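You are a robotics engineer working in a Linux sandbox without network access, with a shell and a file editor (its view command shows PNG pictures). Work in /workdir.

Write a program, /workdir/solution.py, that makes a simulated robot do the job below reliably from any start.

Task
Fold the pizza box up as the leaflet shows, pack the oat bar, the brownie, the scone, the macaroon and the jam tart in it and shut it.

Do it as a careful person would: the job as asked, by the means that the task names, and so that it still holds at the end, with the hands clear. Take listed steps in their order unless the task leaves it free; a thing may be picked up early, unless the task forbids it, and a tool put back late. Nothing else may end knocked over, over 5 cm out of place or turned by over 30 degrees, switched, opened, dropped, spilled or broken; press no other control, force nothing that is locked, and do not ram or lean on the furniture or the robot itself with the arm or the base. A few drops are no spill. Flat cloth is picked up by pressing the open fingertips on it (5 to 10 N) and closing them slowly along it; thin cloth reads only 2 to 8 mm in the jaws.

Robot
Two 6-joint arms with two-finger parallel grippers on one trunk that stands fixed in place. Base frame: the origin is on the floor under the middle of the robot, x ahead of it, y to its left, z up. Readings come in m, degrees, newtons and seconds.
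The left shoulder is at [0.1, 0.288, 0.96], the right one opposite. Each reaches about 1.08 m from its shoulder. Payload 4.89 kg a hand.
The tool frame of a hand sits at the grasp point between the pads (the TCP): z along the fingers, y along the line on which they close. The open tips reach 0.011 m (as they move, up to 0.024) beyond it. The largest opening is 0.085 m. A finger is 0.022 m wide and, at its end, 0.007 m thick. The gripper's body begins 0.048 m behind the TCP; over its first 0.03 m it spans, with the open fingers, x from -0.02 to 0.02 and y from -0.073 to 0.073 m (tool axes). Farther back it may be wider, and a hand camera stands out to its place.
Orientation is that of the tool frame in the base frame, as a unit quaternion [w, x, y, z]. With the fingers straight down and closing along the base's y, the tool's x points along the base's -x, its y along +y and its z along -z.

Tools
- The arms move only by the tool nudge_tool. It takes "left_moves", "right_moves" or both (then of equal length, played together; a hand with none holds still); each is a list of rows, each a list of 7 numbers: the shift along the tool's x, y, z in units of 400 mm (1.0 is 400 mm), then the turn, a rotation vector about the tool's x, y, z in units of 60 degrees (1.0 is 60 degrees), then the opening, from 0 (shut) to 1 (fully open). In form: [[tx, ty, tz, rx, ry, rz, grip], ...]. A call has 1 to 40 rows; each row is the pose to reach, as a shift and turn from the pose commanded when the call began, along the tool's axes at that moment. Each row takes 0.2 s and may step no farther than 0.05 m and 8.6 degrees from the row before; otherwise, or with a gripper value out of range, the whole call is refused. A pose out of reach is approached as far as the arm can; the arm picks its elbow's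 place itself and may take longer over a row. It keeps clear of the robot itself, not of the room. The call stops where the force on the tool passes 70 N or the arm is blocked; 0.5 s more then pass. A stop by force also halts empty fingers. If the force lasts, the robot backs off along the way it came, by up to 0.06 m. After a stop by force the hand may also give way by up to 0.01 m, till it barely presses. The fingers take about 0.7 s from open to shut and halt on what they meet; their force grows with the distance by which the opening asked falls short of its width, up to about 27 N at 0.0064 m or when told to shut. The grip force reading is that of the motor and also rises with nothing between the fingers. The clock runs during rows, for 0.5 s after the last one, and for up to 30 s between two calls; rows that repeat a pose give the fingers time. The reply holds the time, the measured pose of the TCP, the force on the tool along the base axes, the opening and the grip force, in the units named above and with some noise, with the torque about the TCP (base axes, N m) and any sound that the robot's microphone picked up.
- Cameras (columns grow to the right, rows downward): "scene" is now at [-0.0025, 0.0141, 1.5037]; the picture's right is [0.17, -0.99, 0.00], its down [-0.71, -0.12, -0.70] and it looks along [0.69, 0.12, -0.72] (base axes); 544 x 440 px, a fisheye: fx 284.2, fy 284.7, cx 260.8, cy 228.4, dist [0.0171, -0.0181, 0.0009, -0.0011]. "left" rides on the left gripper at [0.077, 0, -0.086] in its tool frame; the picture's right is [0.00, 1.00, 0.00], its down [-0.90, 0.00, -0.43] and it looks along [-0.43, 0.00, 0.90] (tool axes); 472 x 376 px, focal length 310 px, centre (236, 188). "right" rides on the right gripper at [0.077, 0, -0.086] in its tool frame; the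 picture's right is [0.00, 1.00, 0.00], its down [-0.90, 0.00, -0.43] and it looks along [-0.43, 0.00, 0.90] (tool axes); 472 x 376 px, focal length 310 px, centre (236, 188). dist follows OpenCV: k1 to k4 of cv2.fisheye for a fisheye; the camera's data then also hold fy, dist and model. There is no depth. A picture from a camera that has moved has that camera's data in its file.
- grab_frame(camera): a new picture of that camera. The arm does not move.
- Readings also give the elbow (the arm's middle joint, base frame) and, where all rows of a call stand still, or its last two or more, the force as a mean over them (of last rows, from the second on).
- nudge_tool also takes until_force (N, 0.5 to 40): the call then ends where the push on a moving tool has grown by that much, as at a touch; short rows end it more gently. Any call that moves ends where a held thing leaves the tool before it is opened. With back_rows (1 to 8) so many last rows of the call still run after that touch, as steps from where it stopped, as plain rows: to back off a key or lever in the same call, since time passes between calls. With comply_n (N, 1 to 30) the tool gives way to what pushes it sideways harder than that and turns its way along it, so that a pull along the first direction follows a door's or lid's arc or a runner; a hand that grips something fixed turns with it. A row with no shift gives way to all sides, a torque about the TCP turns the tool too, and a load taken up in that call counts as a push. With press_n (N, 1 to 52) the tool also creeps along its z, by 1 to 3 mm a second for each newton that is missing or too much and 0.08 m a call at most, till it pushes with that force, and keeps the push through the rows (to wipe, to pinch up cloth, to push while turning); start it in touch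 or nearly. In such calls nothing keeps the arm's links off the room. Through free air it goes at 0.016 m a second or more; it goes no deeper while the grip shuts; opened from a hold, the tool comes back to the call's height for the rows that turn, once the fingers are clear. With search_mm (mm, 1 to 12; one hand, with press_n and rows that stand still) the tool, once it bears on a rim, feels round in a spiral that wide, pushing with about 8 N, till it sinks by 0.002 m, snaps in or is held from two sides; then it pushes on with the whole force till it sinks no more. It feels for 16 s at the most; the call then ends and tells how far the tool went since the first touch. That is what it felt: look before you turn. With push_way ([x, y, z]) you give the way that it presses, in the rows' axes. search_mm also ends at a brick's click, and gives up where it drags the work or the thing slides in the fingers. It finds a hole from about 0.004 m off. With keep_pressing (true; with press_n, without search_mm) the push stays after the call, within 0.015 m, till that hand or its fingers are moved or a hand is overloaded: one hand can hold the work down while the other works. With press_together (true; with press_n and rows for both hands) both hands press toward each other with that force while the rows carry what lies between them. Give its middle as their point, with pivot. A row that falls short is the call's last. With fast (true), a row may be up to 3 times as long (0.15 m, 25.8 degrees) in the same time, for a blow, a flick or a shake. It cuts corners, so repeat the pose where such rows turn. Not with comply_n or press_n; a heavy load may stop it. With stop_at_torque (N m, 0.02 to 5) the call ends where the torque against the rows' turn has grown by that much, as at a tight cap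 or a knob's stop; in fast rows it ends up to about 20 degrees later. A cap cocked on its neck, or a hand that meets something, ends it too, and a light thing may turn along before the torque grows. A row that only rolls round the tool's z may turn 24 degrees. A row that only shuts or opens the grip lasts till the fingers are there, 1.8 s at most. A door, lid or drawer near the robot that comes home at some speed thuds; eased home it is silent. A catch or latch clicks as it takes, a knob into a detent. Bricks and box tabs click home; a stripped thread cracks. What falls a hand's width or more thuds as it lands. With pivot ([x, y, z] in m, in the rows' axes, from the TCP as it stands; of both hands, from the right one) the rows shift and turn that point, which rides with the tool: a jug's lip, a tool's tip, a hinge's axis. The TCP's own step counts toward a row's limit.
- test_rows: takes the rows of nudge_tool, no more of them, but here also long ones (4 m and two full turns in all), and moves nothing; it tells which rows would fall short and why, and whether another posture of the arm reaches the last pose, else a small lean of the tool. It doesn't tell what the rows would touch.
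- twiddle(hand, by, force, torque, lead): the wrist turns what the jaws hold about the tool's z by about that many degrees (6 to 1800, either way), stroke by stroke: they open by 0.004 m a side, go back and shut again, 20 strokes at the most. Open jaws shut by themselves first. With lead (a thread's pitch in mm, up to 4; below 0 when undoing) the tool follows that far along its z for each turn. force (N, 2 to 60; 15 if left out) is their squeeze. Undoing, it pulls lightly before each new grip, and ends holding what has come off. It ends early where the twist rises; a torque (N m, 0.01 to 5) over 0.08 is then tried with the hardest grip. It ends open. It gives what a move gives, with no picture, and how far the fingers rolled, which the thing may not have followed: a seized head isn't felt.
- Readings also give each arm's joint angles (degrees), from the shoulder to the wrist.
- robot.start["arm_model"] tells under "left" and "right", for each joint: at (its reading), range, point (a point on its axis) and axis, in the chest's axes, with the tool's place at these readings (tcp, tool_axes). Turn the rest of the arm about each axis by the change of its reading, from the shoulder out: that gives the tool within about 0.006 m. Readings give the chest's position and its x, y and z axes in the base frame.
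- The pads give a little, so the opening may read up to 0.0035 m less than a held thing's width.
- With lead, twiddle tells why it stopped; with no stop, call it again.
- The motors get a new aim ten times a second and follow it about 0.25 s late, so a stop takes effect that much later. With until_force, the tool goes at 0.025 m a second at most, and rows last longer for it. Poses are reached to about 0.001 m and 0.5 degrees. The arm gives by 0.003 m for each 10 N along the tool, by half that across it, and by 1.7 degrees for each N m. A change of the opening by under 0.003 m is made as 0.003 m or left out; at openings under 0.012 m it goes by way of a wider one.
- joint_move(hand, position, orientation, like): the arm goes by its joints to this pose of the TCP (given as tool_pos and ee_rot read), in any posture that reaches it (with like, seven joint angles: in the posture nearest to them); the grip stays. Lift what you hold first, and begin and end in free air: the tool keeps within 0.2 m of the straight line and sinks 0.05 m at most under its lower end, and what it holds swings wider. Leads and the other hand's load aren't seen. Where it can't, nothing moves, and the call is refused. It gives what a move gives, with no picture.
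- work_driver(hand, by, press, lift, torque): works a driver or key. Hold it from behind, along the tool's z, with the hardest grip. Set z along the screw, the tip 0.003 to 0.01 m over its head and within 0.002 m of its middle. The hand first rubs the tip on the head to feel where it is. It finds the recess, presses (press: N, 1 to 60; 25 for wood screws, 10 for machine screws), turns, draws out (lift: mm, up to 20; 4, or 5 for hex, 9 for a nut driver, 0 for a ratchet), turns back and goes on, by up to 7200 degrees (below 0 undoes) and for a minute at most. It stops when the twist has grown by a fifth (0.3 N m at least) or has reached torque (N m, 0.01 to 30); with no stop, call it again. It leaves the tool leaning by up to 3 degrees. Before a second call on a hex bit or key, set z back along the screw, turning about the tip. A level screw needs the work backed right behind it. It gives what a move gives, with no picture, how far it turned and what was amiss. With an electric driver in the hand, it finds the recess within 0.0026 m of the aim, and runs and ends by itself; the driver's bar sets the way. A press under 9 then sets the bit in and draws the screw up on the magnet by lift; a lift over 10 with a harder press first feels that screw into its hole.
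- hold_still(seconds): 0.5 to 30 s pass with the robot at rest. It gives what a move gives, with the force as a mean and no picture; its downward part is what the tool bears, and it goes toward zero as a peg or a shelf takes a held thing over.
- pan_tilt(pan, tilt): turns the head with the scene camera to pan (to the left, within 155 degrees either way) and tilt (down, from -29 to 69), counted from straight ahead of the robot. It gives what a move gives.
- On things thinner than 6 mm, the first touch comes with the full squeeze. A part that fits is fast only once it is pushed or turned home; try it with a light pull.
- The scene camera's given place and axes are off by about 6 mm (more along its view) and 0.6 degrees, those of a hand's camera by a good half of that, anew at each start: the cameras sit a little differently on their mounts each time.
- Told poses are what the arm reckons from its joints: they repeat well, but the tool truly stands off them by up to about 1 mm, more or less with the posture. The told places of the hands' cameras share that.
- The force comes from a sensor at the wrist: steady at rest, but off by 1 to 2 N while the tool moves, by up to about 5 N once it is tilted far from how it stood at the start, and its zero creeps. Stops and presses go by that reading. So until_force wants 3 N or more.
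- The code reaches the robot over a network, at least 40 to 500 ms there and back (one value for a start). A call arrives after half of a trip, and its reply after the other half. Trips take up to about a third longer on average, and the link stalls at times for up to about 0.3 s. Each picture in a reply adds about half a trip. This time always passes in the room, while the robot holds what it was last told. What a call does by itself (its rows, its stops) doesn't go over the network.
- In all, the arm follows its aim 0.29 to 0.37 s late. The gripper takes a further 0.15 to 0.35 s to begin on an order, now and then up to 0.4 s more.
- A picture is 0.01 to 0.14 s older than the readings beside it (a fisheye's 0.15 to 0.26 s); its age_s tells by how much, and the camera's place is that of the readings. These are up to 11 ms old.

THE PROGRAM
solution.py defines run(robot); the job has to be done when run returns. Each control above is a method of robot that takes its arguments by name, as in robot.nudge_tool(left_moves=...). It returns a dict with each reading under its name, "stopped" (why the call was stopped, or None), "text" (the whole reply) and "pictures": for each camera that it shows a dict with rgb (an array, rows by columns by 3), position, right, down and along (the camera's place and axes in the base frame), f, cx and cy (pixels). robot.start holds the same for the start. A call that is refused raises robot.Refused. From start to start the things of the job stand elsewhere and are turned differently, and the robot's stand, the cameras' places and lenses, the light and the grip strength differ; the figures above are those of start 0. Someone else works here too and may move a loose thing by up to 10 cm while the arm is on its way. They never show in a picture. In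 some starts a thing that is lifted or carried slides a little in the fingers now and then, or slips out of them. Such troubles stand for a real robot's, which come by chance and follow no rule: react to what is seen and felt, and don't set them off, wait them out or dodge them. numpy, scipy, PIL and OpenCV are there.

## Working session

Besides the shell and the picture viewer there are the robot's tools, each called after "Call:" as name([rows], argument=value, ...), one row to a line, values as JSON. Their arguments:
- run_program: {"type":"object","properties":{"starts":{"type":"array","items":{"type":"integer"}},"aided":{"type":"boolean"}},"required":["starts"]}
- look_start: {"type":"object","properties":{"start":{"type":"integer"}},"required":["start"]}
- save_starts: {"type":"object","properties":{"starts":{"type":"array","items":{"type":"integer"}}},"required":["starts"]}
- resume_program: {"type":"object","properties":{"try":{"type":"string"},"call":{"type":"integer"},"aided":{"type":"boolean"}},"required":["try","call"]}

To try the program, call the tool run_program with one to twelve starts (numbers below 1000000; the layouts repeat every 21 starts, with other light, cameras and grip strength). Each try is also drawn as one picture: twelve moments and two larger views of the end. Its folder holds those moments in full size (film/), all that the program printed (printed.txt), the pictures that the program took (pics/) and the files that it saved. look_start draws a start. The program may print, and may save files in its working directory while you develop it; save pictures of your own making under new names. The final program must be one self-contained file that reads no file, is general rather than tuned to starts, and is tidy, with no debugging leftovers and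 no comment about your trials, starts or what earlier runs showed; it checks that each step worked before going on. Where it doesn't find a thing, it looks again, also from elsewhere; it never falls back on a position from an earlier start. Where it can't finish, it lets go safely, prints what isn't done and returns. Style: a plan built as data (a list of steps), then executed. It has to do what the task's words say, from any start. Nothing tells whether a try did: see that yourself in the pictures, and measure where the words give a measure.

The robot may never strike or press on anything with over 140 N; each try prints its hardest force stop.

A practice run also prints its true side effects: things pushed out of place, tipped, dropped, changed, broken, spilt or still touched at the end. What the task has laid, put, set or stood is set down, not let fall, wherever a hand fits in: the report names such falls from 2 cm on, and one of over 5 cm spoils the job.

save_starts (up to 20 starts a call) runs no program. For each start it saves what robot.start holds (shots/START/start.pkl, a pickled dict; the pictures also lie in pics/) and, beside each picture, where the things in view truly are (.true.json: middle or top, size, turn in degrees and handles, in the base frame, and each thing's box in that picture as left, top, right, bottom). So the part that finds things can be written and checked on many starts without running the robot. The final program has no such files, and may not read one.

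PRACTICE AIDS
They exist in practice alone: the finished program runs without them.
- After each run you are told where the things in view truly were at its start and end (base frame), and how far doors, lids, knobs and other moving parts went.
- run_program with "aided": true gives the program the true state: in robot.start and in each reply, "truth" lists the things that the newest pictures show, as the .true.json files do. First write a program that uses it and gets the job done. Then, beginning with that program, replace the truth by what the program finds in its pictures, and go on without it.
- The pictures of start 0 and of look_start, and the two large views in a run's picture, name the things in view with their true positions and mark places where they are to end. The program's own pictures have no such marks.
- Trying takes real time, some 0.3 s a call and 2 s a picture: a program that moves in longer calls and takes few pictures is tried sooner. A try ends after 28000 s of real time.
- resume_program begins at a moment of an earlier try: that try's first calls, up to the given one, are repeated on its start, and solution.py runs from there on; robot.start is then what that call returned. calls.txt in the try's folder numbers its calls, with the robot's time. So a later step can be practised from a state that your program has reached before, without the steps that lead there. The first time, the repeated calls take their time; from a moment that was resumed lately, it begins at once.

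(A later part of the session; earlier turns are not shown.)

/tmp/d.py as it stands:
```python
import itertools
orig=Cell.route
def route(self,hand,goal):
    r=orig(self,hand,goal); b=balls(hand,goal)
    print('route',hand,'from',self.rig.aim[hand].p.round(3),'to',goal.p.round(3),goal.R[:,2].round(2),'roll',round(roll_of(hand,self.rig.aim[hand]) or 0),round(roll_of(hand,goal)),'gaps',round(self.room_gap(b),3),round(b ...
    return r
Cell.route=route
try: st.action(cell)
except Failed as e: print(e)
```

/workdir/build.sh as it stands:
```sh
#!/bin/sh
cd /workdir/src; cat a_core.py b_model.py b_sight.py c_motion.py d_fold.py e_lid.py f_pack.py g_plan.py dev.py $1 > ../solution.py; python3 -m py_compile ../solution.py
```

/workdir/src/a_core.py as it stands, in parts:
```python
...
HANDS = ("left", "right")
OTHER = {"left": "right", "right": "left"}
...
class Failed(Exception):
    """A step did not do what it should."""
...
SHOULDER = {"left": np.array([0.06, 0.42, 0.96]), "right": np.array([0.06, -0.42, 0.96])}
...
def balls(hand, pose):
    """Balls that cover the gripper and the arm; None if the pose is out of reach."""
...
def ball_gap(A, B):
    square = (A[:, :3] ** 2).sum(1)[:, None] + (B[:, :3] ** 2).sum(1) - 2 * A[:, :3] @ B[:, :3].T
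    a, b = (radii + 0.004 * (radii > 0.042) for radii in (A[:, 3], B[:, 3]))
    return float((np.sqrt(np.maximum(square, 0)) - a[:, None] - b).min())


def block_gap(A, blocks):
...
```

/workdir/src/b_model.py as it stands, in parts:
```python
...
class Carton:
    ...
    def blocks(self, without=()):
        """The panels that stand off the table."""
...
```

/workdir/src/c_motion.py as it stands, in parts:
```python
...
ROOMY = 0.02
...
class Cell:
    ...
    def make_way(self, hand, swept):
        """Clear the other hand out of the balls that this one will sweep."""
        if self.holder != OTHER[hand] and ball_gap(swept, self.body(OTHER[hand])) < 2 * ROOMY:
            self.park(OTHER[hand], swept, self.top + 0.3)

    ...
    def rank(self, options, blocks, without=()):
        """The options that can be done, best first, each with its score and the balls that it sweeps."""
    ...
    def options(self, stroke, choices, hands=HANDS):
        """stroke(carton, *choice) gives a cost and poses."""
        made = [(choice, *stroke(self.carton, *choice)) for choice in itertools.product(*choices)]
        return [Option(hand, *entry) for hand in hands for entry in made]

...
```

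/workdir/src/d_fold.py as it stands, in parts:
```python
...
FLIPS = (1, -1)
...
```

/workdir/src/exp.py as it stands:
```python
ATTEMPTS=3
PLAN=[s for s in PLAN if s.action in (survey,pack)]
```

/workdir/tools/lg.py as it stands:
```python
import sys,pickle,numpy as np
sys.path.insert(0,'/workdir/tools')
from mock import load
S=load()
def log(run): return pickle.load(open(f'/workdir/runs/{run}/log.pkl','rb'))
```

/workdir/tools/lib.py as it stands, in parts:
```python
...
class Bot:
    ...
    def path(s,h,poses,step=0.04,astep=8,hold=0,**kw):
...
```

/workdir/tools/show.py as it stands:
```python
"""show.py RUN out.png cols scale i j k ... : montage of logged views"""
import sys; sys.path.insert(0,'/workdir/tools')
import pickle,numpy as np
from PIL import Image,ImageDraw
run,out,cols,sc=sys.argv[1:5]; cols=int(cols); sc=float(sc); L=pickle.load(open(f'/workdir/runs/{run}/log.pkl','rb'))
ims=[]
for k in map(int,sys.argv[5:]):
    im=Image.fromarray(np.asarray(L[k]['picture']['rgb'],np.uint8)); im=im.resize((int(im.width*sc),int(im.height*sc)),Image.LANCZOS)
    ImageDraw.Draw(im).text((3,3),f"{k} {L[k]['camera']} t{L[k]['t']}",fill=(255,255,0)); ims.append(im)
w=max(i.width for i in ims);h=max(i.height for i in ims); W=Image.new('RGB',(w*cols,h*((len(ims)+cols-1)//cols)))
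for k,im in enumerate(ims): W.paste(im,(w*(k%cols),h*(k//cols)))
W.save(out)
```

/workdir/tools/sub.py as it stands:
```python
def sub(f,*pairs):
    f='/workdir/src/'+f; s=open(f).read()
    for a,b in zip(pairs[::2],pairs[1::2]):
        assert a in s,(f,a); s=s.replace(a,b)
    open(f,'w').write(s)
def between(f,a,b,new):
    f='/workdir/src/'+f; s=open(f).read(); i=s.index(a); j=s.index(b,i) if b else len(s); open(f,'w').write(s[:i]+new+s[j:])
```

```bash
cd /workdir && python3 - <<'E'
import sys; sys.path.insert(0,'tools')
from sub import *
between('e_lid.py','    pushes = cell.options(push','    cell.make_way(pusher.hand','''    hand = min(HANDS, key=lambda hand: SHOULDER[hand] @ carton.y)
    pushes = cell.options(push, [(0, -20, 20, -35, 35, -50, 50), (0, -0.04, 0.04), (0, -30, 30), (0.04, 0.07, 0.1)], [hand])
    pushes = [entry for entry in cell.rank(pushes, []) if block_gap(balls(hand, entry[1].poses[0]), carton.blocks()) > 0.006]
    guides = cell.rank(cell.options(guide, [(0, -0.04, 0.04), (0, 15, -15, 28), FLIPS], [OTHER[hand]]), passed)
    pairs = [(a[0] + b[0] + 1.5 * min(ball_gap(a[2], b[2]), ROOMY), a[1], b[1], a[2])
             for a, b in itertools.product(pushes, guides) if ball_gap(a[2], b[2]) > 0.005]
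    if not pairs:
        raise Failed("the hands cannot both get at the lid")
    _, pusher, hood, swept = max(pairs, key=lambda pair: pair[0])
''')
E
./build.sh; for i in 16; do echo $i; FROM='shut' DIAG=/tmp/d.py python3 tools/m2.py $i; done; FROM='shut' python3 tools/m2.py 0 1 2 3 4 5 6 7 8 9 10 11 12 13 14 15 17 18 19 20| cut -c1-8 | tr '\n' ' '; ./build.sh exp.py
```

```text
16
route right from [ 0.716 -0.242  0.952] to [ 0.617 -0.27   0.952] [-0. -0. -1.] roll 103 20 gaps 0.1 0.125 0.353 0.185 -> 13
route right from [ 0.617 -0.27   0.952] to [ 0.522 -0.455  0.794] [ 0.63  0.66 -0.41] roll 20 -143 gaps 0.007 0.013 0.413 0.019 -> 41
route left from [0.329 0.151 1.04 ] to [ 0.762 -0.194  0.867] [-0.1  -0.49 -0.87] roll 97 110 gaps 0.072 0.048 0.313 0.085 -> 17
route left from [ 0.796 -0.158  0.865] to [ 0.722 -0.152  0.922] [-0.04 -0.31 -0.95] roll 113 80 gaps 0.1 0.114 0.117 0.15 -> 6
0 ok sim 1 ok sim 2 ok sim 3 ok sim 4 ok sim 5 ok sim 6 ok sim 7 ok sim 8 ok sim 9 ok sim 10 ok si 11 ok si 12 ok si 13 ok si 14 ok si 15 ok si 17 ok si 18 ok si 19 ok si 20 ok si 
```

Call:
run_program(starts=[2,3,4,5,6], aided=true)

```text
start 2: the program ran to its end; ended at 464 s after 248 calls; force stops 0; side effects: none; picture: runs/047_start2/film.png
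truly, at the start (base frame, m): pizza box middle [0.767, 0.078, 0.741], turned 171.0 degrees; oat bar middle [0.858, 0.36, 0.76], turned -158.0 degrees; pizza box inside top [0.767, 0.077, 0.743], turned 171.0 degrees; brownie middle [0.948, 0.404, 0.762], turned 122.0 degrees; scone middle [0.787, 0.418, 0.763], turned 136.0 degrees; macaroon middle [0.865, 0.459, 0.763], turned 26.0 degrees; jam tart middle [0.945, 0.496, 0.76], turned 26.0 degrees; pizza box right back ear middle [0.633, -0.023, 0.741], turned to 0.0 degrees (shut 90.0, open 0.0); pizza box right lid wing middle [0.624, -0.144, 0.741], turned to 0.0 degrees (shut 90.0, open 0.0); pizza box right side middle [0.652, 0.097, 0.741], turned to 0.0 degrees (shut 90.0, open 0.0); pizza box back wall middle [0.748, -0.042, 0.741], turned to -0.0 degrees (shut 90.0, open 0.0); pizza box lid middle [0.73, -0.157, 0.741], turned to 0.0 degrees (shut 90.0, open 0.0); pizza box right front ear middle [0.671, 0.218, 0.741], turned to -0.0 degrees (shut 90.0, open 0.0); pizza box lid flap middle [0.712, -0.267, 0.741], turned to 0.0 degrees (shut 90.0, open 0.0); pizza box left back ear middle [0.863, -0.059, 0.741], turned to 0.0 degrees (shut 90.0, open 0.0); pizza box left lid wing middle [0.835, -0.177, 0.741], turned to 0.0 degrees (shut 90.0, open 0.0)
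truly, at the end (base frame, m): pizza box middle [0.767, 0.078, 0.741], turned 171.0 degrees; oat bar middle [0.758, 0.025, 0.753], turned 171.0 degrees; pizza box inside top [0.767, 0.077, 0.743], turned 171.0 degrees; brownie middle [0.769, 0.072, 0.755], turned -99.0 degrees; scone middle [0.715, 0.09, 0.756], turned 128.0 degrees; macaroon middle [0.821, 0.074, 0.756], turned 18.0 degrees; jam tart middle [0.945, 0.496, 0.76], turned 26.0 degrees; pizza box left lid wing middle [0.835, -0.177, 0.741], turned to 0.0 degrees (shut 90.0, open 0.0); pizza box left back ear middle [0.863, -0.059, 0.742], turned to 0.0 degrees (shut 90.0, open 0.0); pizza box lid middle [0.73, -0.157, 0.741], turned to -0.0 degrees (shut 90.0, open 0.0); pizza box back wall middle [0.748, -0.042, 0.741], turned to 0.0 degrees (shut 90.0, open 0.0); leaflet middle [1.041, 0.047, 0.888], turned -90.0 degrees; pizza box lid flap middle [0.712, -0.267, 0.741], turned to 0.0 degrees (shut 90.0, open 0.0); pizza box left side middle [0.882, 0.06, 0.741], turned to 0.0 degrees (shut 90.0, open 0.0); pizza box right lid wing middle [0.624, -0.144, 0.741], turned to -0.0 degrees (shut 90.0, open 0.0); pizza box right back ear middle [0.633, -0.023, 0.742], turned to 0.0 degrees (shut 90.0, open 0.0)
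truly, parts that move: pizza box right back ear turns from 90 (shut) to 0 (open) degrees: 0 at the start, 0 to 0 on the way, 0 at the end; pizza box right lid wing turns from 90 (shut) to 0 (open) degrees: 0 at the start, 0 to 0 on the way, -0 at the end; pizza box right side turns from 90 (shut) to 0 (open) degrees: 0 at the start, 0 to 0 on the way, 0 at the end; pizza box back wall turns from 90 (shut) to 0 (open) degrees: -0 at the start, -0 to -0 on the way, 0 at the end; pizza box lid turns from 90 (shut) to 0 (open) degrees: 0 at the start, 0 to 0 on the way, -0 at the end; pizza box right front ear turns from 90 (shut) to 0 (open) degrees: -0 at the start, -0 to -0 on the way, -0 at the end; pizza box lid flap turns from 90 (shut) to 0 (open) degrees: 0 at the start, 0 to 0 on the way, 0 at the end; pizza box left back ear turns from 90 (shut) to 0 (open) degrees: 0 at the start, 0 to 0 on the way, 0 at the end
T0 c0 find the blank
     err [0.1 0.7] 0.1 top 0.7391 table [ 0.629 -0.541] 1.188 0.47
T70 c27 pack the oat bar
    pack oat bar left (180, 0, 0, -1, 0, 0) 0.68 [ 0.     -0.0005  0.    ] -1.0
    down [-0.     -0.0004  0.    ] [-0.3 -1.5  2. ]
T126 c59 pack the brownie
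    pack brownie left (270, 0, 0, 1, 1, 0) 0.55 [-0.0005  0.      0.    ] 1.0
    down [-0.0001 -0.0006 -0.0001] [-0.2 -1.   1. ]
T185 c95 pack the scone
    pack scone left (180, 0, 0, -1, 0, 0) 0.48 [-0.0025  0.0005  0.    ] 0.0
    down [0.0005 0.0007 0.0017] [ 0.3  0.1 -0.2]
T246 c131 pack the macaroon
    pack macaroon left (180, 0, 0, -1, 0, 0) 0.6 [-0.0015  0.      0.    ] 0.0
    down [-0.0009 -0.0002  0.0002] [-0.5 -0.8 -0.1]
pack the macaroon: the macaroon was not found
pack the macaroon: the macaroon was not found
pack the macaroon: the macaroon was not found
Not done: pack the macaroon; pack the jam tart

start 3: the program ran to its end; ended at 373 s after 181 calls; force stops 0; side effects: bake brownie broken; picture: runs/047_start3/film.png
truly, at the start (base frame, m): pizza box middle [0.628, -0.379, 0.741], turned 150.0 degrees; oat bar middle [0.933, -0.173, 0.76], turned -137.0 degrees; pizza box inside top [0.627, -0.38, 0.743], turned 150.0 degrees; brownie middle [1.001, -0.1, 0.762], turned 143.0 degrees; scone middle [0.847, -0.145, 0.763], turned 157.0 degrees; macaroon middle [0.904, -0.078, 0.763], turned 47.0 degrees; jam tart middle [0.965, -0.015, 0.76], turned 47.0 degrees; pizza box back wall middle [0.567, -0.484, 0.741], turned to -0.0 degrees (shut 90.0, open 0.0); pizza box right side middle [0.527, -0.321, 0.741], turned to 0.0 degrees (shut 90.0, open 0.0); pizza box right back ear middle [0.466, -0.426, 0.741], turned to 0.0 degrees (shut 90.0, open 0.0); pizza box left side middle [0.729, -0.437, 0.741], turned to 0.0 degrees (shut 90.0, open 0.0); pizza box front wall middle [0.689, -0.273, 0.741], turned to -0.0 degrees (shut 90.0, open 0.0); pizza box left back ear middle [0.668, -0.542, 0.741], turned to 0.0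 degrees (shut 90.0, open 0.0); pizza box right front ear middle [0.588, -0.215, 0.741], turned to -0.0 degrees (shut 90.0, open 0.0); leaflet middle [0.817, -0.581, 0.888], turned -135.0 degrees; pizza box wall top middle [0.703, -0.249, 0.741], turned to -0.0 degrees (shut 90.0, open 0.0)
truly, at the end (base frame, m): pizza box middle [0.628, -0.379, 0.741], turned 150.0 degrees; oat bar middle [0.6, -0.427, 0.753], turned 150.0 degrees; pizza box inside top [0.627, -0.38, 0.743], turned 150.0 degrees; brownie middle [0.626, -0.386, 0.755], turned -30.0 degrees; scone middle [0.847, -0.145, 0.763], turned 157.0 degrees; macaroon middle [0.904, -0.078, 0.763], turned 47.0 degrees; jam tart middle [0.966, -0.015, 0.76], turned 47.0 degrees; leaflet middle [0.817, -0.581, 0.888], turned -135.0 degrees; pizza box left side middle [0.729, -0.437, 0.741], turned to 0.0 degrees (shut 90.0, open 0.0); pizza box left back ear middle [0.668, -0.542, 0.742], turned to 0.0 degrees (shut 90.0, open 0.0); pizza box back wall middle [0.567, -0.484, 0.742], turned to 0.0 degrees (shut 90.0, open 0.0); pizza box left front ear middle [0.79, -0.331, 0.742], turned to -0.0 degrees (shut 90.0, open 0.0); pizza box front wall middle [0.689, -0.273, 0.741], turned to -0.0 degrees (shut 90.0, open 0.0); pizza box left lid wing middle [0.599, -0.642, 0.742], turned to 0.0 degrees (shut 90.0, open 0.0); pizza box wall top middle [0.703, -0.249, 0.741], turned to -0.0 degrees (shut 90.0, open 0.0); pizza box right side middle [0.527, -0.321, 0.741], turned to 0.0 degrees (shut 90.0, open 0.0)
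truly, parts that move: pizza box back wall turns from 90 (shut) to 0 (open) degrees: -0 at the start, -0 to -0 on the way, 0 at the end; pizza box right side turns from 90 (shut) to 0 (open) degrees: 0 at the start, 0 to 0 on the way, 0 at the end; pizza box right back ear turns from 90 (shut) to 0 (open) degrees: 0 at the start, 0 to 0 on the way, 0 at the end; pizza box left side turns from 90 (shut) to 0 (open) degrees: 0 at the start, 0 to 0 on the way, 0 at the end; pizza box front wall turns from 90 (shut) to 0 (open) degrees: -0 at the start, -0 to -0 on the way, -0 at the end; pizza box left back ear turns from 90 (shut) to 0 (open) degrees: 0 at the start, 0 to 0 on the way, 0 at the end; pizza box right front ear turns from 90 (shut) to 0 (open) degrees: -0 at the start, -0 to -0 on the way, -0 at the end; pizza box wall top turns from 90 (shut) to 0 (open) degrees: -0 at the start, -0 to -0 on the way, -0 at the end
T0 c0 find the blank
     err [0.1 1. ] 0.3 top 0.7403 table [ 0.228 -0.588] 1.044 0.476
T60 c26 pack the oat bar
    pack oat bar right (180, 12, 0, -1, 0, 0) 0.64 [-0.001  0.     0.   ] -1.0
    down [-0.0005  0.      0.0021] [-0.5  0.4  0.8]
T118 c58 pack the brownie
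    pack brownie right (180, 24, 0, 1, 0, 0) 0.52 [0.0005 0.0005 0.    ] -1.0
    down [0.     0.0001 0.0005] [-0.8  1.4 -0.9]
pack the brownie: the brownie was not found
pack the brownie: the brownie was not found
pack the brownie: the brownie was not found
Not done: pack the brownie; pack the scone; pack the macaroon; pack the jam tart

start 4: the program ran to its end; ended at 481 s after 252 calls; force stops 0; side effects: none; picture: runs/047_start4/film.png
truly, at the start (base frame, m): pizza box middle [0.792, 0.004, 0.741], turned 173.0 degrees; oat bar middle [0.842, 0.466, 0.76], turned 79.0 degrees; pizza box inside top [0.792, 0.003, 0.743], turned 173.0 degrees; brownie middle [0.829, 0.367, 0.762], turned -1.0 degrees; scone middle [0.929, 0.494, 0.763], turned 13.0 degrees; macaroon middle [0.921, 0.406, 0.763], turned -97.0 degrees; jam tart middle [0.908, 0.319, 0.76], turned -97.0 degrees; pizza box right back ear middle [0.663, -0.102, 0.741], turned to 0.0 degrees (shut 90.0, open 0.0); pizza box right lid wing middle [0.658, -0.223, 0.741], turned to 0.0 degrees (shut 90.0, open 0.0); pizza box right side middle [0.677, 0.018, 0.741], turned to 0.0 degrees (shut 90.0, open 0.0); pizza box back wall middle [0.778, -0.116, 0.741], turned to -0.0 degrees (shut 90.0, open 0.0); pizza box lid middle [0.765, -0.232, 0.741], turned to 0.0 degrees (shut 90.0, open 0.0); pizza box right front ear middle [0.691, 0.14, 0.741], turned to -0.0 degrees (shut 90.0, open 0.0); pizza box lid flap middle [0.751, -0.343, 0.741], turned to 0.0 degrees (shut 90.0, open 0.0); pizza box left back ear middle [0.894, -0.13, 0.741], turned to 0.0 degrees (shut 90.0, open 0.0); pizza box front wall middle [0.807, 0.125, 0.741], turned to -0.0 degrees (shut 90.0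, open 0.0)
truly, at the end (base frame, m): pizza box middle [0.792, 0.004, 0.741], turned 173.0 degrees; oat bar middle [0.786, -0.051, 0.753], turned -7.0 degrees; pizza box inside top [0.792, 0.003, 0.743], turned 173.0 degrees; brownie middle [0.791, -0.002, 0.755], turned -6.0 degrees; scone middle [0.737, 0.015, 0.756], turned -52.0 degrees; macaroon middle [0.848, 0.001, 0.756], turned -74.0 degrees; pizza box left back ear middle [0.894, -0.13, 0.742], turned to 0.0 degrees (shut 90.0, open 0.0); pizza box left lid wing middle [0.87, -0.248, 0.741], turned to 0.0 degrees (shut 90.0, open 0.0); pizza box back wall middle [0.778, -0.116, 0.741], turned to 0.0 degrees (shut 90.0, open 0.0); pizza box lid middle [0.765, -0.232, 0.741], turned to -0.0 degrees (shut 90.0, open 0.0); leaflet middle [1.034, -0.02, 0.888], turned -90.0 degrees; pizza box left side middle [0.908, -0.009, 0.741], turned to 0.0 degrees (shut 90.0, open 0.0); pizza box lid flap middle [0.752, -0.343, 0.741], turned to 0.0 degrees (shut 90.0, open 0.0); pizza box right lid wing middle [0.658, -0.223, 0.742], turned to 0.0 degrees (shut 90.0, open 0.0); pizza box right back ear middle [0.663, -0.102, 0.741], turned to 0.0 degrees (shut 90.0, open 0.0); pizza box right side middle [0.677, 0.018, 0.741], turned to 0.0 degrees (shut 90.0, open 0.0)
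truly, parts that move: pizza box right back ear turns from 90 (shut) to 0 (open) degrees: 0 at the start, 0 to 0 on the way, 0 at the end; pizza box right lid wing turns from 90 (shut) to 0 (open) degrees: 0 at the start, 0 to 0 on the way, 0 at the end; pizza box right side turns from 90 (shut) to 0 (open) degrees: 0 at the start, 0 to 0 on the way, 0 at the end; pizza box back wall turns from 90 (shut) to 0 (open) degrees: -0 at the start, -0 to -0 on the way, 0 at the end; pizza box lid turns from 90 (shut) to 0 (open) degrees: 0 at the start, 0 to 0 on the way, -0 at the end; pizza box right front ear turns from 90 (shut) to 0 (open) degrees: -0 at the start, -0 to -0 on the way, -0 at the end; pizza box lid flap turns from 90 (shut) to 0 (open) degrees: 0 at the start, 0 to 0 on the way, 0 at the end; pizza box left back ear turns from 90 (shut) to 0 (open) degrees: 0 at the start, 0 to 0 on the way, 0 at the end
T0 c0 find the blank
     err [ 0.6 -0.8] -0.0 top 0.7398 table [ 0.626 -0.595] 1.184 0.466
T68 c27 pack the oat bar
    pack oat bar left (0, -24, 0, 1, 0, 0) 0.62 [-0.0005  0.0015  0.    ] -1.0
    down [0.0001 0.0003 0.0001] [0.3 0.7 0.9]
T120 c59 pack the brownie
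    pack brownie left (270, 0, 0, -1, 0, 0) 0.57 [-0.002  0.002  0.   ] -4.0
    down [-0.0004  0.0001  0.0005] [ 0.3 -0.4  0.8]
T188 c96 pack the scone
    pack scone left (60, -24, 0, 1, 0, 0) 0.61 [0.001  0.0005 0.    ] 0.0
    down [-0.0007  0.0006  0.0008] [ 0.2  0.3 -0.3]
T250 c134 pack the macaroon
    pack macaroon left (150, 0, 0, -1, 0, 0) 0.58 [-0.002 -0.001  0.   ] 0.0
    down [0.0017 0.0001 0.0005] [0.3 0.4 1.7]
pack the macaroon: the macaroon was not found
pack the macaroon: the macaroon was not found
pack the macaroon: the macaroon was not found
Not done: pack the macaroon; pack the jam tart

start 5: the program ran to its end; ended at 563 s after 255 calls; force stops 0; side effects: none; picture: runs/047_start5/film.png
truly, at the start (base frame, m): pizza box middle [0.785, 0.035, 0.741], turned -175.0 degrees; oat bar middle [0.769, 0.463, 0.76], turned 128.0 degrees; pizza box inside top [0.786, 0.033, 0.743], turned -175.0 degrees; brownie middle [0.836, 0.389, 0.762], turned 48.0 degrees; scone middle [0.805, 0.547, 0.763], turned 62.0 degrees; macaroon middle [0.866, 0.484, 0.763], turned -48.0 degrees; jam tart middle [0.924, 0.417, 0.76], turned -48.0 degrees; pizza box right back ear middle [0.68, -0.096, 0.741], turned to 0.0 degrees (shut 90.0, open 0.0); pizza box right side middle [0.669, 0.025, 0.741], turned to 0.0 degrees (shut 90.0, open 0.0); pizza box right lid wing middle [0.701, -0.215, 0.741], turned to 0.0 degrees (shut 90.0, open 0.0); pizza box back wall middle [0.796, -0.086, 0.741], turned to -0.0 degrees (shut 90.0, open 0.0); pizza box right front ear middle [0.658, 0.147, 0.741], turned to -0.0 degrees (shut 90.0, open 0.0); pizza box lid middle [0.807, -0.202, 0.741], turned to 0.0 degrees (shut 90.0, open 0.0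); pizza box front wall middle [0.775, 0.156, 0.741], turned to -0.0 degrees (shut 90.0, open 0.0); pizza box left back ear middle [0.912, -0.075, 0.741], turned to 0.0 degrees (shut 90.0, open 0.0); pizza box wall top middle [0.772, 0.185, 0.741], turned to -0.0 degrees (shut 90.0, open 0.0)
truly, at the end (base frame, m): pizza box middle [0.785, 0.035, 0.741], turned -175.0 degrees; oat bar middle [0.79, -0.02, 0.753], turned -175.0 degrees; pizza box inside top [0.786, 0.033, 0.743], turned -175.0 degrees; brownie middle [0.788, 0.03, 0.755], turned 5.0 degrees; scone middle [0.733, 0.034, 0.756], turned 8.0 degrees; macaroon middle [0.84, 0.044, 0.756], turned -74.0 degrees; leaflet middle [1.034, 0.03, 0.888], turned -90.0 degrees; pizza box left back ear middle [0.912, -0.075, 0.742], turned to 0.0 degrees (shut 90.0, open 0.0); pizza box back wall middle [0.796, -0.086, 0.741], turned to 0.0 degrees (shut 90.0, open 0.0); pizza box left side middle [0.902, 0.045, 0.741], turned to 0.0 degrees (shut 90.0, open 0.0); pizza box left lid wing middle [0.913, -0.196, 0.741], turned to 0.0 degrees (shut 90.0, open 0.0); pizza box lid middle [0.807, -0.202, 0.741], turned to -0.0 degrees (shut 90.0, open 0.0); pizza box right back ear middle [0.68, -0.096, 0.741], turned to 0.0 degrees (shut 90.0, open 0.0); pizza box right lid wing middle [0.701, -0.215, 0.741], turned to 0.0 degrees (shut 90.0, open 0.0); pizza box right side middle [0.669, 0.025, 0.741], turned to 0.0 degrees (shut 90.0, open 0.0); pizza box left front ear middle [0.891, 0.167, 0.742], turned to 0.0 degrees (shut 90.0, open 0.0)
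truly, parts that move: pizza box right back ear turns from 90 (shut) to 0 (open) degrees: 0 at the start, 0 to 0 on the way, 0 at the end; pizza box right side turns from 90 (shut) to 0 (open) degrees: 0 at the start, 0 to 0 on the way, 0 at the end; pizza box right lid wing turns from 90 (shut) to 0 (open) degrees: 0 at the start, 0 to 0 on the way, 0 at the end; pizza box back wall turns from 90 (shut) to 0 (open) degrees: -0 at the start, -0 to -0 on the way, 0 at the end; pizza box right front ear turns from 90 (shut) to 0 (open) degrees: -0 at the start, -0 to -0 on the way, -0 at the end; pizza box lid turns from 90 (shut) to 0 (open) degrees: 0 at the start, 0 to 0 on the way, -0 at the end; pizza box front wall turns from 90 (shut) to 0 (open) degrees: -0 at the start, -0 to -0 on the way, 0 at the end; pizza box left back ear turns from 90 (shut) to 0 (open) degrees: 0 at the start, 0 to 0 on the way, 0 at the end
T0 c0 find the blank
     err [0.6 0.8] 0.2 top 0.7400 table [ 0.629 -0.542] 1.184 0.473
T73 c26 pack the oat bar
    pack oat bar left (0, 0, 0, -1, 0, 0) 0.66 [ 0.0015 -0.0005  0.    ] 0.0
    down [-0.0002  0.0001  0.0002] [-0.1  0.   0.9]
T137 c58 pack the brownie
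    pack brownie left (90, 0, 0, 1, 0, 0) 0.58 [-0.0025 -0.0065  0.    ] 3.0
    down [-0.0002  0.0002  0.0007] [-0.2  0.1  1.2]
T223 c99 pack the scone
    pack scone left (60, -24, 0, 1, 0, 0) 0.64 [0. 0. 0.] 0.0
    down [-0.0002 -0.0001  0.0004] [ 0.  -0.2  3.1]
T289 c135 pack the macaroon
    pack macaroon left (30, -12, 0, 1, 0, 0) 0.56 [ 0.    -0.001  0.   ] 0.0
    down [-0.0001  0.      0.003 ] [-0.2 -0.7  1.5]
pack the macaroon: the macaroon was not found
pack the macaroon: the macaroon was not found
pack the macaroon: the macaroon was not found
Not done: pack the macaroon; pack the jam tart

start 6: the program ran to its end; ended at 57 s after 25 calls; force stops 0; side effects: none; picture: runs/047_start6/film.png
truly, at the start (base frame, m): pizza box middle [0.774, 0.055, 0.741], turned 178.0 degrees; oat bar middle [0.85, 0.407, 0.76], turned -146.0 degrees; pizza box inside top [0.774, 0.053, 0.743], turned 178.0 degrees; brownie middle [0.928, 0.47, 0.762], turned 134.0 degrees; scone middle [0.768, 0.449, 0.763], turned 148.0 degrees; macaroon middle [0.835, 0.506, 0.763], turned 38.0 degrees; jam tart middle [0.905, 0.559, 0.76], turned 38.0 degrees; pizza box right back ear middle [0.652, -0.061, 0.741], turned to 0.0 degrees (shut 90.0, open 0.0); pizza box right lid wing middle [0.657, -0.182, 0.741], turned to 0.0 degrees (shut 90.0, open 0.0); pizza box right side middle [0.657, 0.06, 0.741], turned to 0.0 degrees (shut 90.0, open 0.0); pizza box right front ear middle [0.663, 0.182, 0.741], turned to -0.0 degrees (shut 90.0, open 0.0); serving board middle [0.863, 0.471, 0.745], turned 128.0 degrees; pizza box inner wall middle [0.782, 0.233, 0.741], turned to 0.0 degrees (shut 90.0, open 0.0); pizza box back wall middle [0.769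, -0.067, 0.741], turned to -0.0 degrees (shut 90.0, open 0.0); pizza box lid middle [0.764, -0.183, 0.741], turned to 0.0 degrees (shut 90.0, open 0.0); pizza box wall top middle [0.781, 0.205, 0.741], turned to -0.0 degrees (shut 90.0, open 0.0)
truly, at the end (base frame, m): pizza box middle [0.774, 0.055, 0.741], turned 178.0 degrees; oat bar middle [0.85, 0.407, 0.76], turned -146.0 degrees; pizza box inside top [0.774, 0.053, 0.743], turned 178.0 degrees; brownie middle [0.928, 0.47, 0.762], turned 134.0 degrees; scone middle [0.768, 0.449, 0.763], turned 148.0 degrees; macaroon middle [0.835, 0.506, 0.763], turned 38.0 degrees; jam tart middle [0.905, 0.559, 0.76], turned 38.0 degrees; leaflet middle [0.984, 0.08, 0.888], turned -90.0 degrees; pizza box back wall middle [0.769, -0.067, 0.741], turned to -0.0 degrees (shut 90.0, open 0.0); pizza box right back ear middle [0.652, -0.061, 0.741], turned to 0.0 degrees (shut 90.0, open 0.0); pizza box right side middle [0.657, 0.06, 0.741], turned to 0.0 degrees (shut 90.0, open 0.0); pizza box left back ear middle [0.885, -0.071, 0.741], turned to 0.0 degrees (shut 90.0, open 0.0); pizza box lid middle [0.764, -0.183, 0.741], turned to 0.0 degrees (shut 90.0, open 0.0)
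truly, parts that move: pizza box right back ear turns from 90 (shut) to 0 (open) degrees: 0 at the start, 0 to 0 on the way, 0 at the end; pizza box right lid wing turns from 90 (shut) to 0 (open) degrees: 0 at the start, 0 to 0 on the way, 0 at the end; pizza box right side turns from 90 (shut) to 0 (open) degrees: 0 at the start, 0 to 0 on the way, 0 at the end; pizza box right front ear turns from 90 (shut) to 0 (open) degrees: -0 at the start, -0 to -0 on the way, -0 at the end; pizza box inner wall turns from 90 (shut) to 0 (open) degrees: 0 at the start, 0 to 0 on the way, 0 at the end; pizza box back wall turns from 90 (shut) to 0 (open) degrees: -0 at the start, -0 to -0 on the way, -0 at the end; pizza box lid turns from 90 (shut) to 0 (open) degrees: 0 at the start, 0 to 0 on the way, 0 at the end; pizza box wall top turns from 90 (shut) to 0 (open) degrees: -0 at the start, -0 to -0 on the way, -0 at the end
T0 c0 find the blank
find the blank: the views of the blank do not agree
find the blank: the right hand was stopped: out of reach
find the blank: the right hand was stopped: out of reach
Not done: find the blank; pack the oat bar; pack the brownie; pack the scone; pack the macaroon; pack the jam tart
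```

```bash
cd /workdir && grep -h "squeeze [0-9]\|left the tool\|^==\|glance" runs/047_start[2345]/trace.txt | cut -c1-220 | awk '/^==/{printf "\n%s ",$4} /^squeeze/{printf "%s/%s%s%s%s ",$2,$3,$4,$5,$6} /left the tool/{printf "LEFT "} /glance/&&!/grab/{printf "G%s,%s ",$2,$4}' | sed 's/0\.0//g'; echo; grep -A40 "pack the brownie" runs/047_start3/trace.txt | cut -c1-200
```

```text
blank 
oat 36/359[0.1,0.1,] 329/349[4.6,3.8,4.7] 329/349[4.0,4.5,4.0] Gscene,008 
brownie 46/46[0.6,0.1,0.7] 429/437[1.2,1.0,0.5] 398/407[2.4,2.8,2.4] 398/407[2.5,3.0,2.5] Gscene,005 
scone 5/504[,,] 469/473[2.2,0.8,1.0] 438/451[1.7,1.9,2.4] 438/451[1.9,1.9,2.0] Gscene,007 
macaroon 44/443[,0.1,0.1] 409/433[3.4,3.4,3.7] 409/433[3.5,3.8,3.9] Gscene,005 
blank 
oat 36/363[0.7,0.1,0.4] 329/349[6.0,5.3,5.7] 329/349[5.7,4.8,5.8] Gscene,004 
brownie 46/46[0.1,0.2,] 429/424[1.3,1.2,1.5] LEFT 398/399[1.5,0.8,1.4] LEFT 367/372[1.2,0.8,1.2] 336/336[3.4,3.7,3.2] 336/336[3.0,3.3,3.4] Gscene,014 
blank 
oat 36/363[0.1,,0.1] 329/347[5.6,6.1,6.4] 329/344[6.1,5.9,5.7] Gscene,008 
brownie 46/465[0.1,0.3,0.1] LEFT 429/44[0.1,1.0,0.7] 398/391[3.1,3.0,2.6] 398/391[3.1,3.1,2.3] Gscene,026 
scone 5/499[0.1,,] 469/477[0.7,0.5,0.4] LEFT LEFT 438/443[0.1,3.2,2.2] 438/443[2.6,2.5,2.8] Gscene,034 
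macaroon 44/44[0.7,0.4,0.4] 409/437[5.6,5.6,6.1] 409/437[5.6,5.6,5.7] Gscene,026 
blank 
oat 36/361[,0.1,0.3] 329/346[6.8,6.9,6.6] 329/346[6.8,6.9,6.7] Gscene,006 
brownie 46/464[0.1,0.1,] 429/429[1.3,1.0,1.5] 398/399[3.4,3.2,3.5] 398/399[2.9,3.2,3.0] Gscene,002 
scone 5/505[,,] 469/464[1.6,1.2,1.5] 438/445[2.4,2.9,2.8] 438/445[2.4,2.9,2.5] Gscene,005 
macaroon 44/445[,0.1,0.1] 409/433[7.1,6.7,6.8] 409/429[5.7,5.9,6.3] Gscene,004 
== pack the brownie
59 120.5 pan_tilt head_view<pack
60 121.8 hold_still wait<head_view<pack
61  grab_frame _view<head_view<pack
62 131.0 right join<travel<seek<pack n40  p[0.8704, -0.1434, 0.9419] F[-0.8, 0.7, 0.6] w0.0848 g0.0 oF[0.0, 0.0, 0.0]  
63 133.4 right join<travel<seek<pack n8  p[0.9379, -0.0752, 0.9394] F[-0.9, 1.1, 0.8] w0.0848 g0.0 oF[1.0, -0.0, 0.0]  
64  grab_frame _view<spot_pastries<seek<pack
     spot 16 {'jam tart': [-0.0, -1.0, 0.0], 'macaroon': [-1.0, -1.0, 0.0], 'brownie': [-0.0, 0.0, 0.0]} missed ['oat bar', 'scone']
65 138.2 right join<travel<alone<move_pastry n13  p[0.9972, -0.1053, 0.8556] F[0.2, -0.4, 0.9] w0.064 g0.0 oF[1.0, 0.0, 0.0]  
66  grab_frame _view<move_pastry<pack
67 140.2 right move_pastry<pack n4  p[0.9976, -0.1042, 0.8098] F[0.0, -0.6, 1.1] w0.064 g0.0 oF[1.0, 0.0, 0.0]  
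68 144.4 right move_pastry<pack n17 {'until_force': 3.5} p[0.9975, -0.1045, 0.7757] F[-0.3, -0.6, 0.9] w0.064 g0.0 oF[1.0, 0.0, 0.0]  
69 145.9 right grip<squeeze<move_pastry<pack n1  p[0.9975, -0.1045, 0.7756] F[0.0, -0.4, 0.5] w0.046 g0.6 oF[1.0, 0.0, 0.0]  
70 147.0 hold_still wait<squeeze<move_pastry<pack
71 148.2 hold_still wait<squeeze<move_pastry<pack
72 149.4 hold_still wait<squeeze<move_pastry<pack
squeeze 0.046 0.046 [0.1, 0.2, 0.0]
73 150.8 right grip<squeeze<move_pastry<pack n1  p[0.9975, -0.1046, 0.7761] F[-0.4, -0.3, 2.0] w0.0424 g1.2 oF[1.0, 0.0, 0.0]  
74 152.0 hold_still wait<squeeze<move_pastry<pack
75 153.2 hold_still wait<squeeze<move_pastry<pack
76 154.4 hold_still wait<squeeze<move_pastry<pack
squeeze 0.0429 0.0424 [1.3, 1.2, 1.5]
77 156.1 right grip<squeeze<move_pastry<pack n1  p[0.9974, -0.1049, 0.7758] F[-1.2, -1.2, 1.9] w0.0399 g0.2 oF[1.0, 0.0, 1.0] stopped in row 1 (right hand): the held thing left the tool; the commanded
78 157.1 right grip<squeeze<move_pastry n1  p[0.9974, -0.1049, 0.7758] F[-0.6, -0.5, 0.9] w0.0399 g0.8 oF[1.0, 0.0, 0.0]  
79 158.3 hold_still wait<squeeze<move_pastry<pack
80 159.5 hold_still wait<squeeze<move_pastry<pack
81 160.7 hold_still wait<squeeze<move_pastry<pack
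squeeze 0.0398 0.0399 [1.5, 0.8, 1.4]
82 162.5 right grip<squeeze<move_pastry<pack n1  p[0.9977, -0.1042, 0.7761] F[-0.5, -0.7, 1.0] w0.0372 g0.1 oF[1.0, 0.0, 0.0] stopped in row 1 (right hand): the held thing left the tool; the commanded
83 163.5 right grip<squeeze<move_pastry n1  p[0.9977, -0.1041, 0.7761] F[-0.7, -0.6, 1.0] w0.0372 g1.1 oF[1.0, 0.0, 0.0]  
84 164.8 hold_still wait<squeeze<move_pastry<pack
85 165.9 hold_still wait<squeeze<move_pastry<pack
86 167.1 hold_still wait<squeeze<move_pastry<pack
squeeze 0.0367 0.0372 [1.2, 0.8, 1.2]
87 168.6 right grip<squeeze<move_pastry<pack n1  p[0.998, -0.1043, 0.7764] F[-0.2, -0.9, 0.9] w0.0336 g3.4 oF[1.0, 0.0, 0.0]  
88 169.8 hold_still wait<squeeze<move_pastry<pack
89 171.0 hold_still wait<squeeze<move_pastry<pack
90 172.1 hold_still wait<squeeze<move_pastry<pack
squeeze 0.0336 0.0336 [3.4, 3.7, 3.2]
91 178.4 right move_pastry<pack n27  p[0.6301, -0.3792, 0.8309] F[-0.6, 1.3, -0.8] w0.0336 g3.0 oF[1.0, 0.0, 0.0]  
92 179.4 right grip<squeeze<keep_hold<move_pastry n1  p[0.6302, -0.3791, 0.8309] F[-0.4, 1.1, -0.8] w0.0336 g3.3 oF[1.0, 0.0, 0.0]  
```

```bash
cd /workdir && grep -A75 "pack the brownie" runs/047_start3/trace.txt | tail -34 | grep -v hold_still | cut -c1-200; python3 tools/show.py 047_start3 view/a.png 3 1.1 16 17 18 20 21 22; grep "^77 \|^82 " runs/047_start3/trace.txt | cut -c150-500; tail -n +1 runs/043_start31/printed.txt | cut -c1-600
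```

```text
squeeze 0.0336 0.0336 [3.0, 3.3, 3.4]
96  grab_frame _view<probe<move_pastry<pack
97  grab_frame _view<glance<move_pastry<pack
     glance scene True 0.0014
98 184.9 right set_down<move_pastry<pack n2  p[0.6303, -0.3792, 0.8034] F[-0.3, 0.5, -0.5] w0.0336 g3.5 oF[1.0, 0.0, 0.0]  
99 188.1 right set_down<move_pastry<pack n12 {'until_force': 4} p[0.6303, -0.3794, 0.7698] F[-0.8, 1.4, -0.9] w0.0336 g3.6 oF[1.0, 0.0, 0.0]  
100 190.2 right grip<set_down<move_pastry<pack n3  p[0.6303, -0.3794, 0.7698] F[-0.7, 1.3, -0.2] w0.0531 g0.1 oF[1.0, 0.0, 0.0]  
101 192.1 right set_down<move_pastry<pack n5  p[0.6301, -0.3792, 0.8596] F[0.0, 0.9, -0.7] w0.0531 g0.1 oF[1.0, 0.0, 0.0]  
102 194.9 right join<travel<look<pack n9  p[0.6249, -0.379, 0.962] F[-0.1, 0.8, 0.5] w0.0853 g0.1 oF[0.0, 0.0, 0.0]  
103  grab_frame _view<look<pack
     look 20 right ok moved [0.  0.3] err [0.8 0.7] 0.3 
104 198.2 right join<travel<seek<pack n10  p[0.6177, -0.3797, 0.9513] F[-0.5, -0.3, 0.5] w0.0853 g0.2 oF[0.0, 0.0, 0.0]  
105  grab_frame _view<spot_pastries<seek<pack
     spot 21 {'oat bar': [-0.0, 0.0, 0.0]} missed ['brownie', 'scone', 'macaroon', 'jam tart']
106 202.1 right join<travel<seek<pack n10  p[0.6228, -0.3792, 0.9521] F[-0.8, 0.4, 0.5] w0.0853 g0.1 oF[1.0, 0.0, 0.0]  
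107  grab_frame _view<spot_pastries<seek<pack
     spot 22 {'oat bar': [1.0, -1.0, 0.0]} missed ['brownie', 'scone', 'macaroon', 'jam tart']
108 211.8 right join<travel<seek<pack n40  p[0.9042, -0.1234, 0.9514] F[-0.2, 0.0, 0.8] w0.0853 g0.0 oF[1.0, 0.0, 0.0]  
109 213.1 right join<travel<seek<pack n2  p[0.9181, -0.1105, 0.952] F[-0.6, 0.4, 0.3] w0.0853 g0.1 oF[1.0, 0.0, -0.0]  
110  grab_frame _view<spot_pastries<seek<pack
     spot 23 {'jam tart': [-2.0, -1.0, 0.0], 'scone': [0.0, -0.0, 0.0], 'macaroon': [1.0, -1.0, 0.0]} missed ['oat bar', 'brownie']
111 217.6 right join<travel<seek<pack n12  p[0.6159, -0.3785, 0.9517] F[-0.6, 1.0, 0.1] w0.0853 g0.0 oF[1.0, 0.0, 0.0]  
112  grab_frame _view<spot_pastries<seek<pack
     spot 24 {'oat bar': [0.0, -0.0, 0.0]} missed ['brownie', 'scone', 'macaroon', 'jam tart']
113 222.0 right join<travel<seek<pack n13  p[0.9084, -0.0615, 0.9524] F[-0.8, 0.7, 0.4] w0.0853 g0.1 oF[1.0, 0.0, 0.0]  
114  grab_frame _view<spot_pastries<seek<pack
     spot 25 {'jam tart': [-1.0, -0.0, 0.0], 'macaroon': [-0.0, -1.0, 0.0], 'scone': [1.0, 1.0, 0.0]} missed ['oat bar', 'brownie']
115 224.7 right join<travel<seek<pack n4  p[0.9869, -0.1526, 0.9399] F[-1.3, 1.6, 1.2] w0.0853 g0.2 oF[1.0, 0.0, 0.0]  
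116  grab_frame _view<spot_pastries<seek<pack
     spot 26 {} missed ['oat bar', 'brownie', 'scone', 'macaroon', 'jam tart']
117 227.7 right join<travel<seek<pack n7  p[0.7669, -0.2033, 0.9516] F[-0.5, 0.8, 1.0] w0.0853 g0.0 oF[1.0, 0.0, 0.0]  
118  grab_frame _view<spot_pastries<seek<pack
 hand): the held thing left the tool; the commanded pose is now the measured one 
 hand): the held thing left the tool; the commanded pose is now the measured one 
T0 c0 find the blank
     err [-0.   0.7] 0.1 top 0.7398 table [ 0.577 -0.54 ] 1.18 0.466
T61 c25 grip oat bar
oat bar 36 - 1 35.7/1.6 35.7/0.9 35.7/2.3 35.7/1.8
oat bar 36 - 3 34.8/4.2 34.8/3.9 34.8/4.2 34.8/4.1
oat bar 36 - 5 33.9/9.5 33.9/9.7 33.9/10.1 33.9/9.3
T96 c48 grip brownie
brownie 46 - 1 45.6/0.3 45.6/0.9 45.6/0.6 45.6/0.4
brownie 46 - 3 40.8/2.7 40.8/2.8 40.8/3.3 40.8/2.7
brownie 46 - 5 41.1/1.8 41.7/1.8 41.7/2.1 41.7/2.0
brownie 46 - 7 40.5/3.0 40.5/2.7 40.5/2.7 40.5/2.6
hard 17.7/22.4
T139 c78 grip scone
scone 50 - 1 49.5/0.9 49.5/0.2 49.5/0.6 49.5/0.1
scone 50 - 3 47.1/1.3 47.1/0.8 47.1/0.9 47.1/0.9
scone 50 - 5 45.6/1.2 45.6/0.9 45.9/1.4 45.6/2.2
scone 50 - 7 44.4/2.1 44.4/2.0 44.4/2.3 44.4/2.2
T178 c107 grip macaroon
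macaroon 44 - 1 44.1/2.3 44.1/1.6 44.1/1.9 44.1/2.1
macaroon 44 - 3 43.5/4.0 43.5/4.4 43.5/4.5 43.5/4.3
macaroon 44 - 5 43.2/10.9 43.2/10.6 43.2/10.8 43.2/10.9
T215 c131 grip jam tart
jam tart 49 - 1 48.0/0.3 48.0/0.5 48.3/0.8 48.0/0.3
jam tart 49 - 3 46.5/1.4 46.5/1.2 46.5/1.6 46.5/0.6
jam tart 49 - 5 45.3/1.3 44.7/1.1 45.3/1.0 45.3/0.6
jam tart 49 - 7 43.2/2.4 43.2/2.9 43.2/3.1 43.2/2.8
The box is folded, packed and shut.
```

View /workdir/view/a.png

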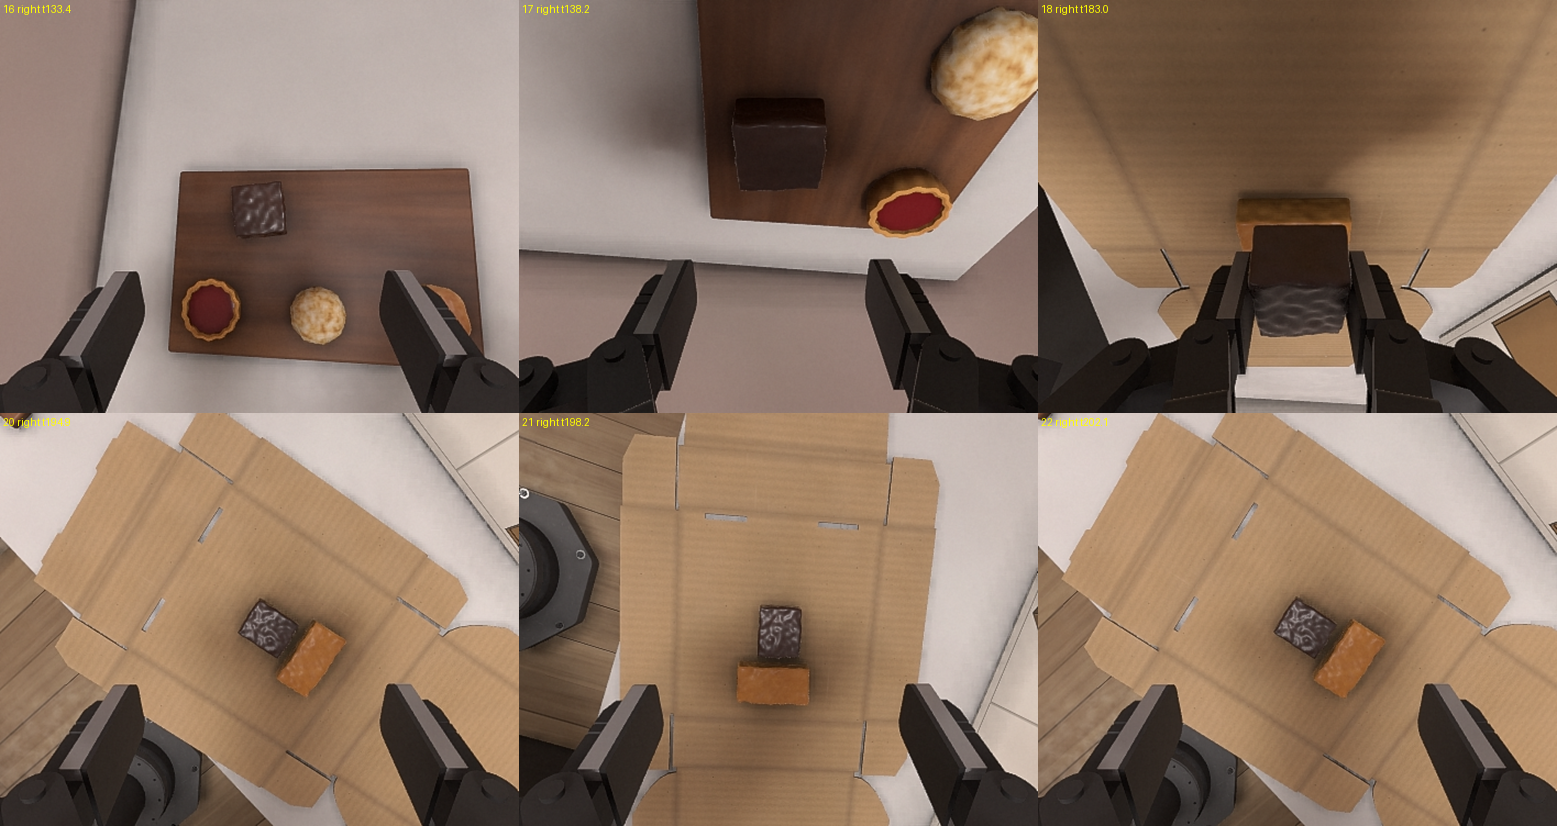

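```bash
cd /workdir && python3 - <<'E'
import sys,glob; sys.path.insert(0,'tools')
from lg import *
for f in sorted(glob.glob('runs/04[2-7]*/log.pkl')):
    run=f.split('/')[1]; last={}; out=[]
    for k,e in enumerate(log(run)):
        for n in S.PASTRIES:
            t=e['truth'].get(n)
            if t and tuple(t['size'])!=last.get(n):
                if n in last: out.append((k,n[:5],[round(x*1000) for x in t['size']]))
                last[n]=tuple(t['size'])
    print(run,out)
print(log('047_start3')[20]['truth']['brownie'])
E
grep -B1 -A8 "squeeze" runs/043_start31/trace.txt | head -5; sed -n '/grip brownie/,/grip scone/p' runs/043_start31/trace.txt | cut -c1-170; ls runs/047_start3 runs/047_start3/film | head -30
```

```text
042_start10 []
042_start20 []
043_start31 []
044_start20 []
045_start20 []
046_start20 []
047_start2 []
047_start3 []
047_start4 []
047_start5 []
047_start6 []
{'name': 'brownie', 'centre': [0.626, -0.386, 0.755], 'size': [0.046, 0.046, 0.024], 'yaw': -30.0, 'tilt': 0, 'foot_top_z': [0.743, 0.767]}
== grip brownie
49 98.1 left travel<seek<griptest n5  p[0.7546, 0.4299, 0.9492] F[-0.9, -0.1, 1.3] w0.0852 g0.1 oF[0.0, -0.0, -1.0]  
50  grab_frame _view<spot_pastries<seek<griptest
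51 104.0 left travel<alone<griptest n24  p[0.7692, 0.458, 0.8529] F[-0.6, 0.3, 0.3] w0.0645 g0.1 oF[-0.0, -0.0, -1.0]  
52  grab_frame _view<spot_pastries<griptest
53 106.7 left griptest n8  p[0.7693, 0.4579, 0.7736] F[-0.1, 0.3, 0.3] w0.0645 g0.2 oF[-0.0, -0.0, -1.0]  
54 108.1 left grip<griptest n1  p[0.7693, 0.4579, 0.7736] F[0.0, 0.5, 0.3] w0.0525 g0.1 oF[-0.0, -0.0, -1.0]  
55 109.5 left grip<griptest n1  p[0.7693, 0.4579, 0.7736] F[0.0, 0.3, 0.3] w0.0456 g0.3 oF[0.0, -0.0, -1.0]  
56 110.7 hold_still wait<griptest
57 111.8 hold_still wait<griptest
58 113.0 hold_still wait<griptest
59 114.4 left grip<griptest n1  p[0.7693, 0.4579, 0.7736] F[0.0, 0.4, 0.0] w0.0525 g0.1 oF[-0.0, -0.0, -1.0]  
60 116.0 left grip<griptest n1  p[0.7693, 0.4579, 0.7741] F[0.1, 0.5, 1.0] w0.0408 g2.7 oF[-0.0, -0.0, -1.0]  
61 117.2 hold_still wait<griptest
62 118.3 hold_still wait<griptest
63 119.4 hold_still wait<griptest
64 120.7 left grip<griptest n1  p[0.769, 0.458, 0.7727] F[-0.4, 0.4, 0.1] w0.0528 g0.1 oF[0.0, -0.0, -1.0]  
65 122.1 left grip<griptest n1  p[0.7691, 0.458, 0.7731] F[0.1, 0.3, 1.0] w0.0411 g1.8 oF[0.0, -0.0, -1.0]  
66 123.2 hold_still wait<griptest
67 124.4 hold_still wait<griptest
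68 125.5 hold_still wait<griptest
69 127.0 left grip<griptest n1  p[0.769, 0.458, 0.7731] F[-0.4, 0.1, 0.1] w0.0525 g0.0 oF[0.0, 0.0, -1.0]  
70 128.4 left grip<griptest n1  p[0.769, 0.4579, 0.7738] F[0.0, 0.3, 1.1] w0.0405 g3.0 oF[0.0, -0.0, -1.0]  
71 129.6 hold_still wait<griptest
72 130.7 hold_still wait<griptest
73 131.9 hold_still wait<griptest
74 133.3 left grip<griptest n1  p[0.7692, 0.458, 0.7747] F[-0.6, 0.3, 3.6] w0.0243 g25.8 oF[0.0, -0.0, -1.0]  
75 134.9 hold_still wait<griptest
76 137.2 left grip<griptest n1  p[0.7692, 0.4579, 0.7748] F[-0.3, 0.2, 0.3] w0.0645 g0.1 oF[0.0, -0.0, -1.0]  
77 138.9 left griptest n4  p[0.7692, 0.4577, 0.8531] F[-0.1, 0.4, -0.5] w0.0645 g0.1 oF[0.0, -0.0, -1.0]  
78  grab_frame _view<spot_pastries<griptest
== grip scone
runs/047_start3:
calls.txt
film
film.png
log.pkl
pics
printed.txt
snaps.pkl
solution.py
trace.txt

runs/047_start3/film:
00_0s.png
01_21s.png
02_45s.png
03_74s.png
04_103s.png
05_131s.png
06_154s.png
07_184s.png
08_239s.png
09_280s.png
10_323s.png
11_373s.png
```

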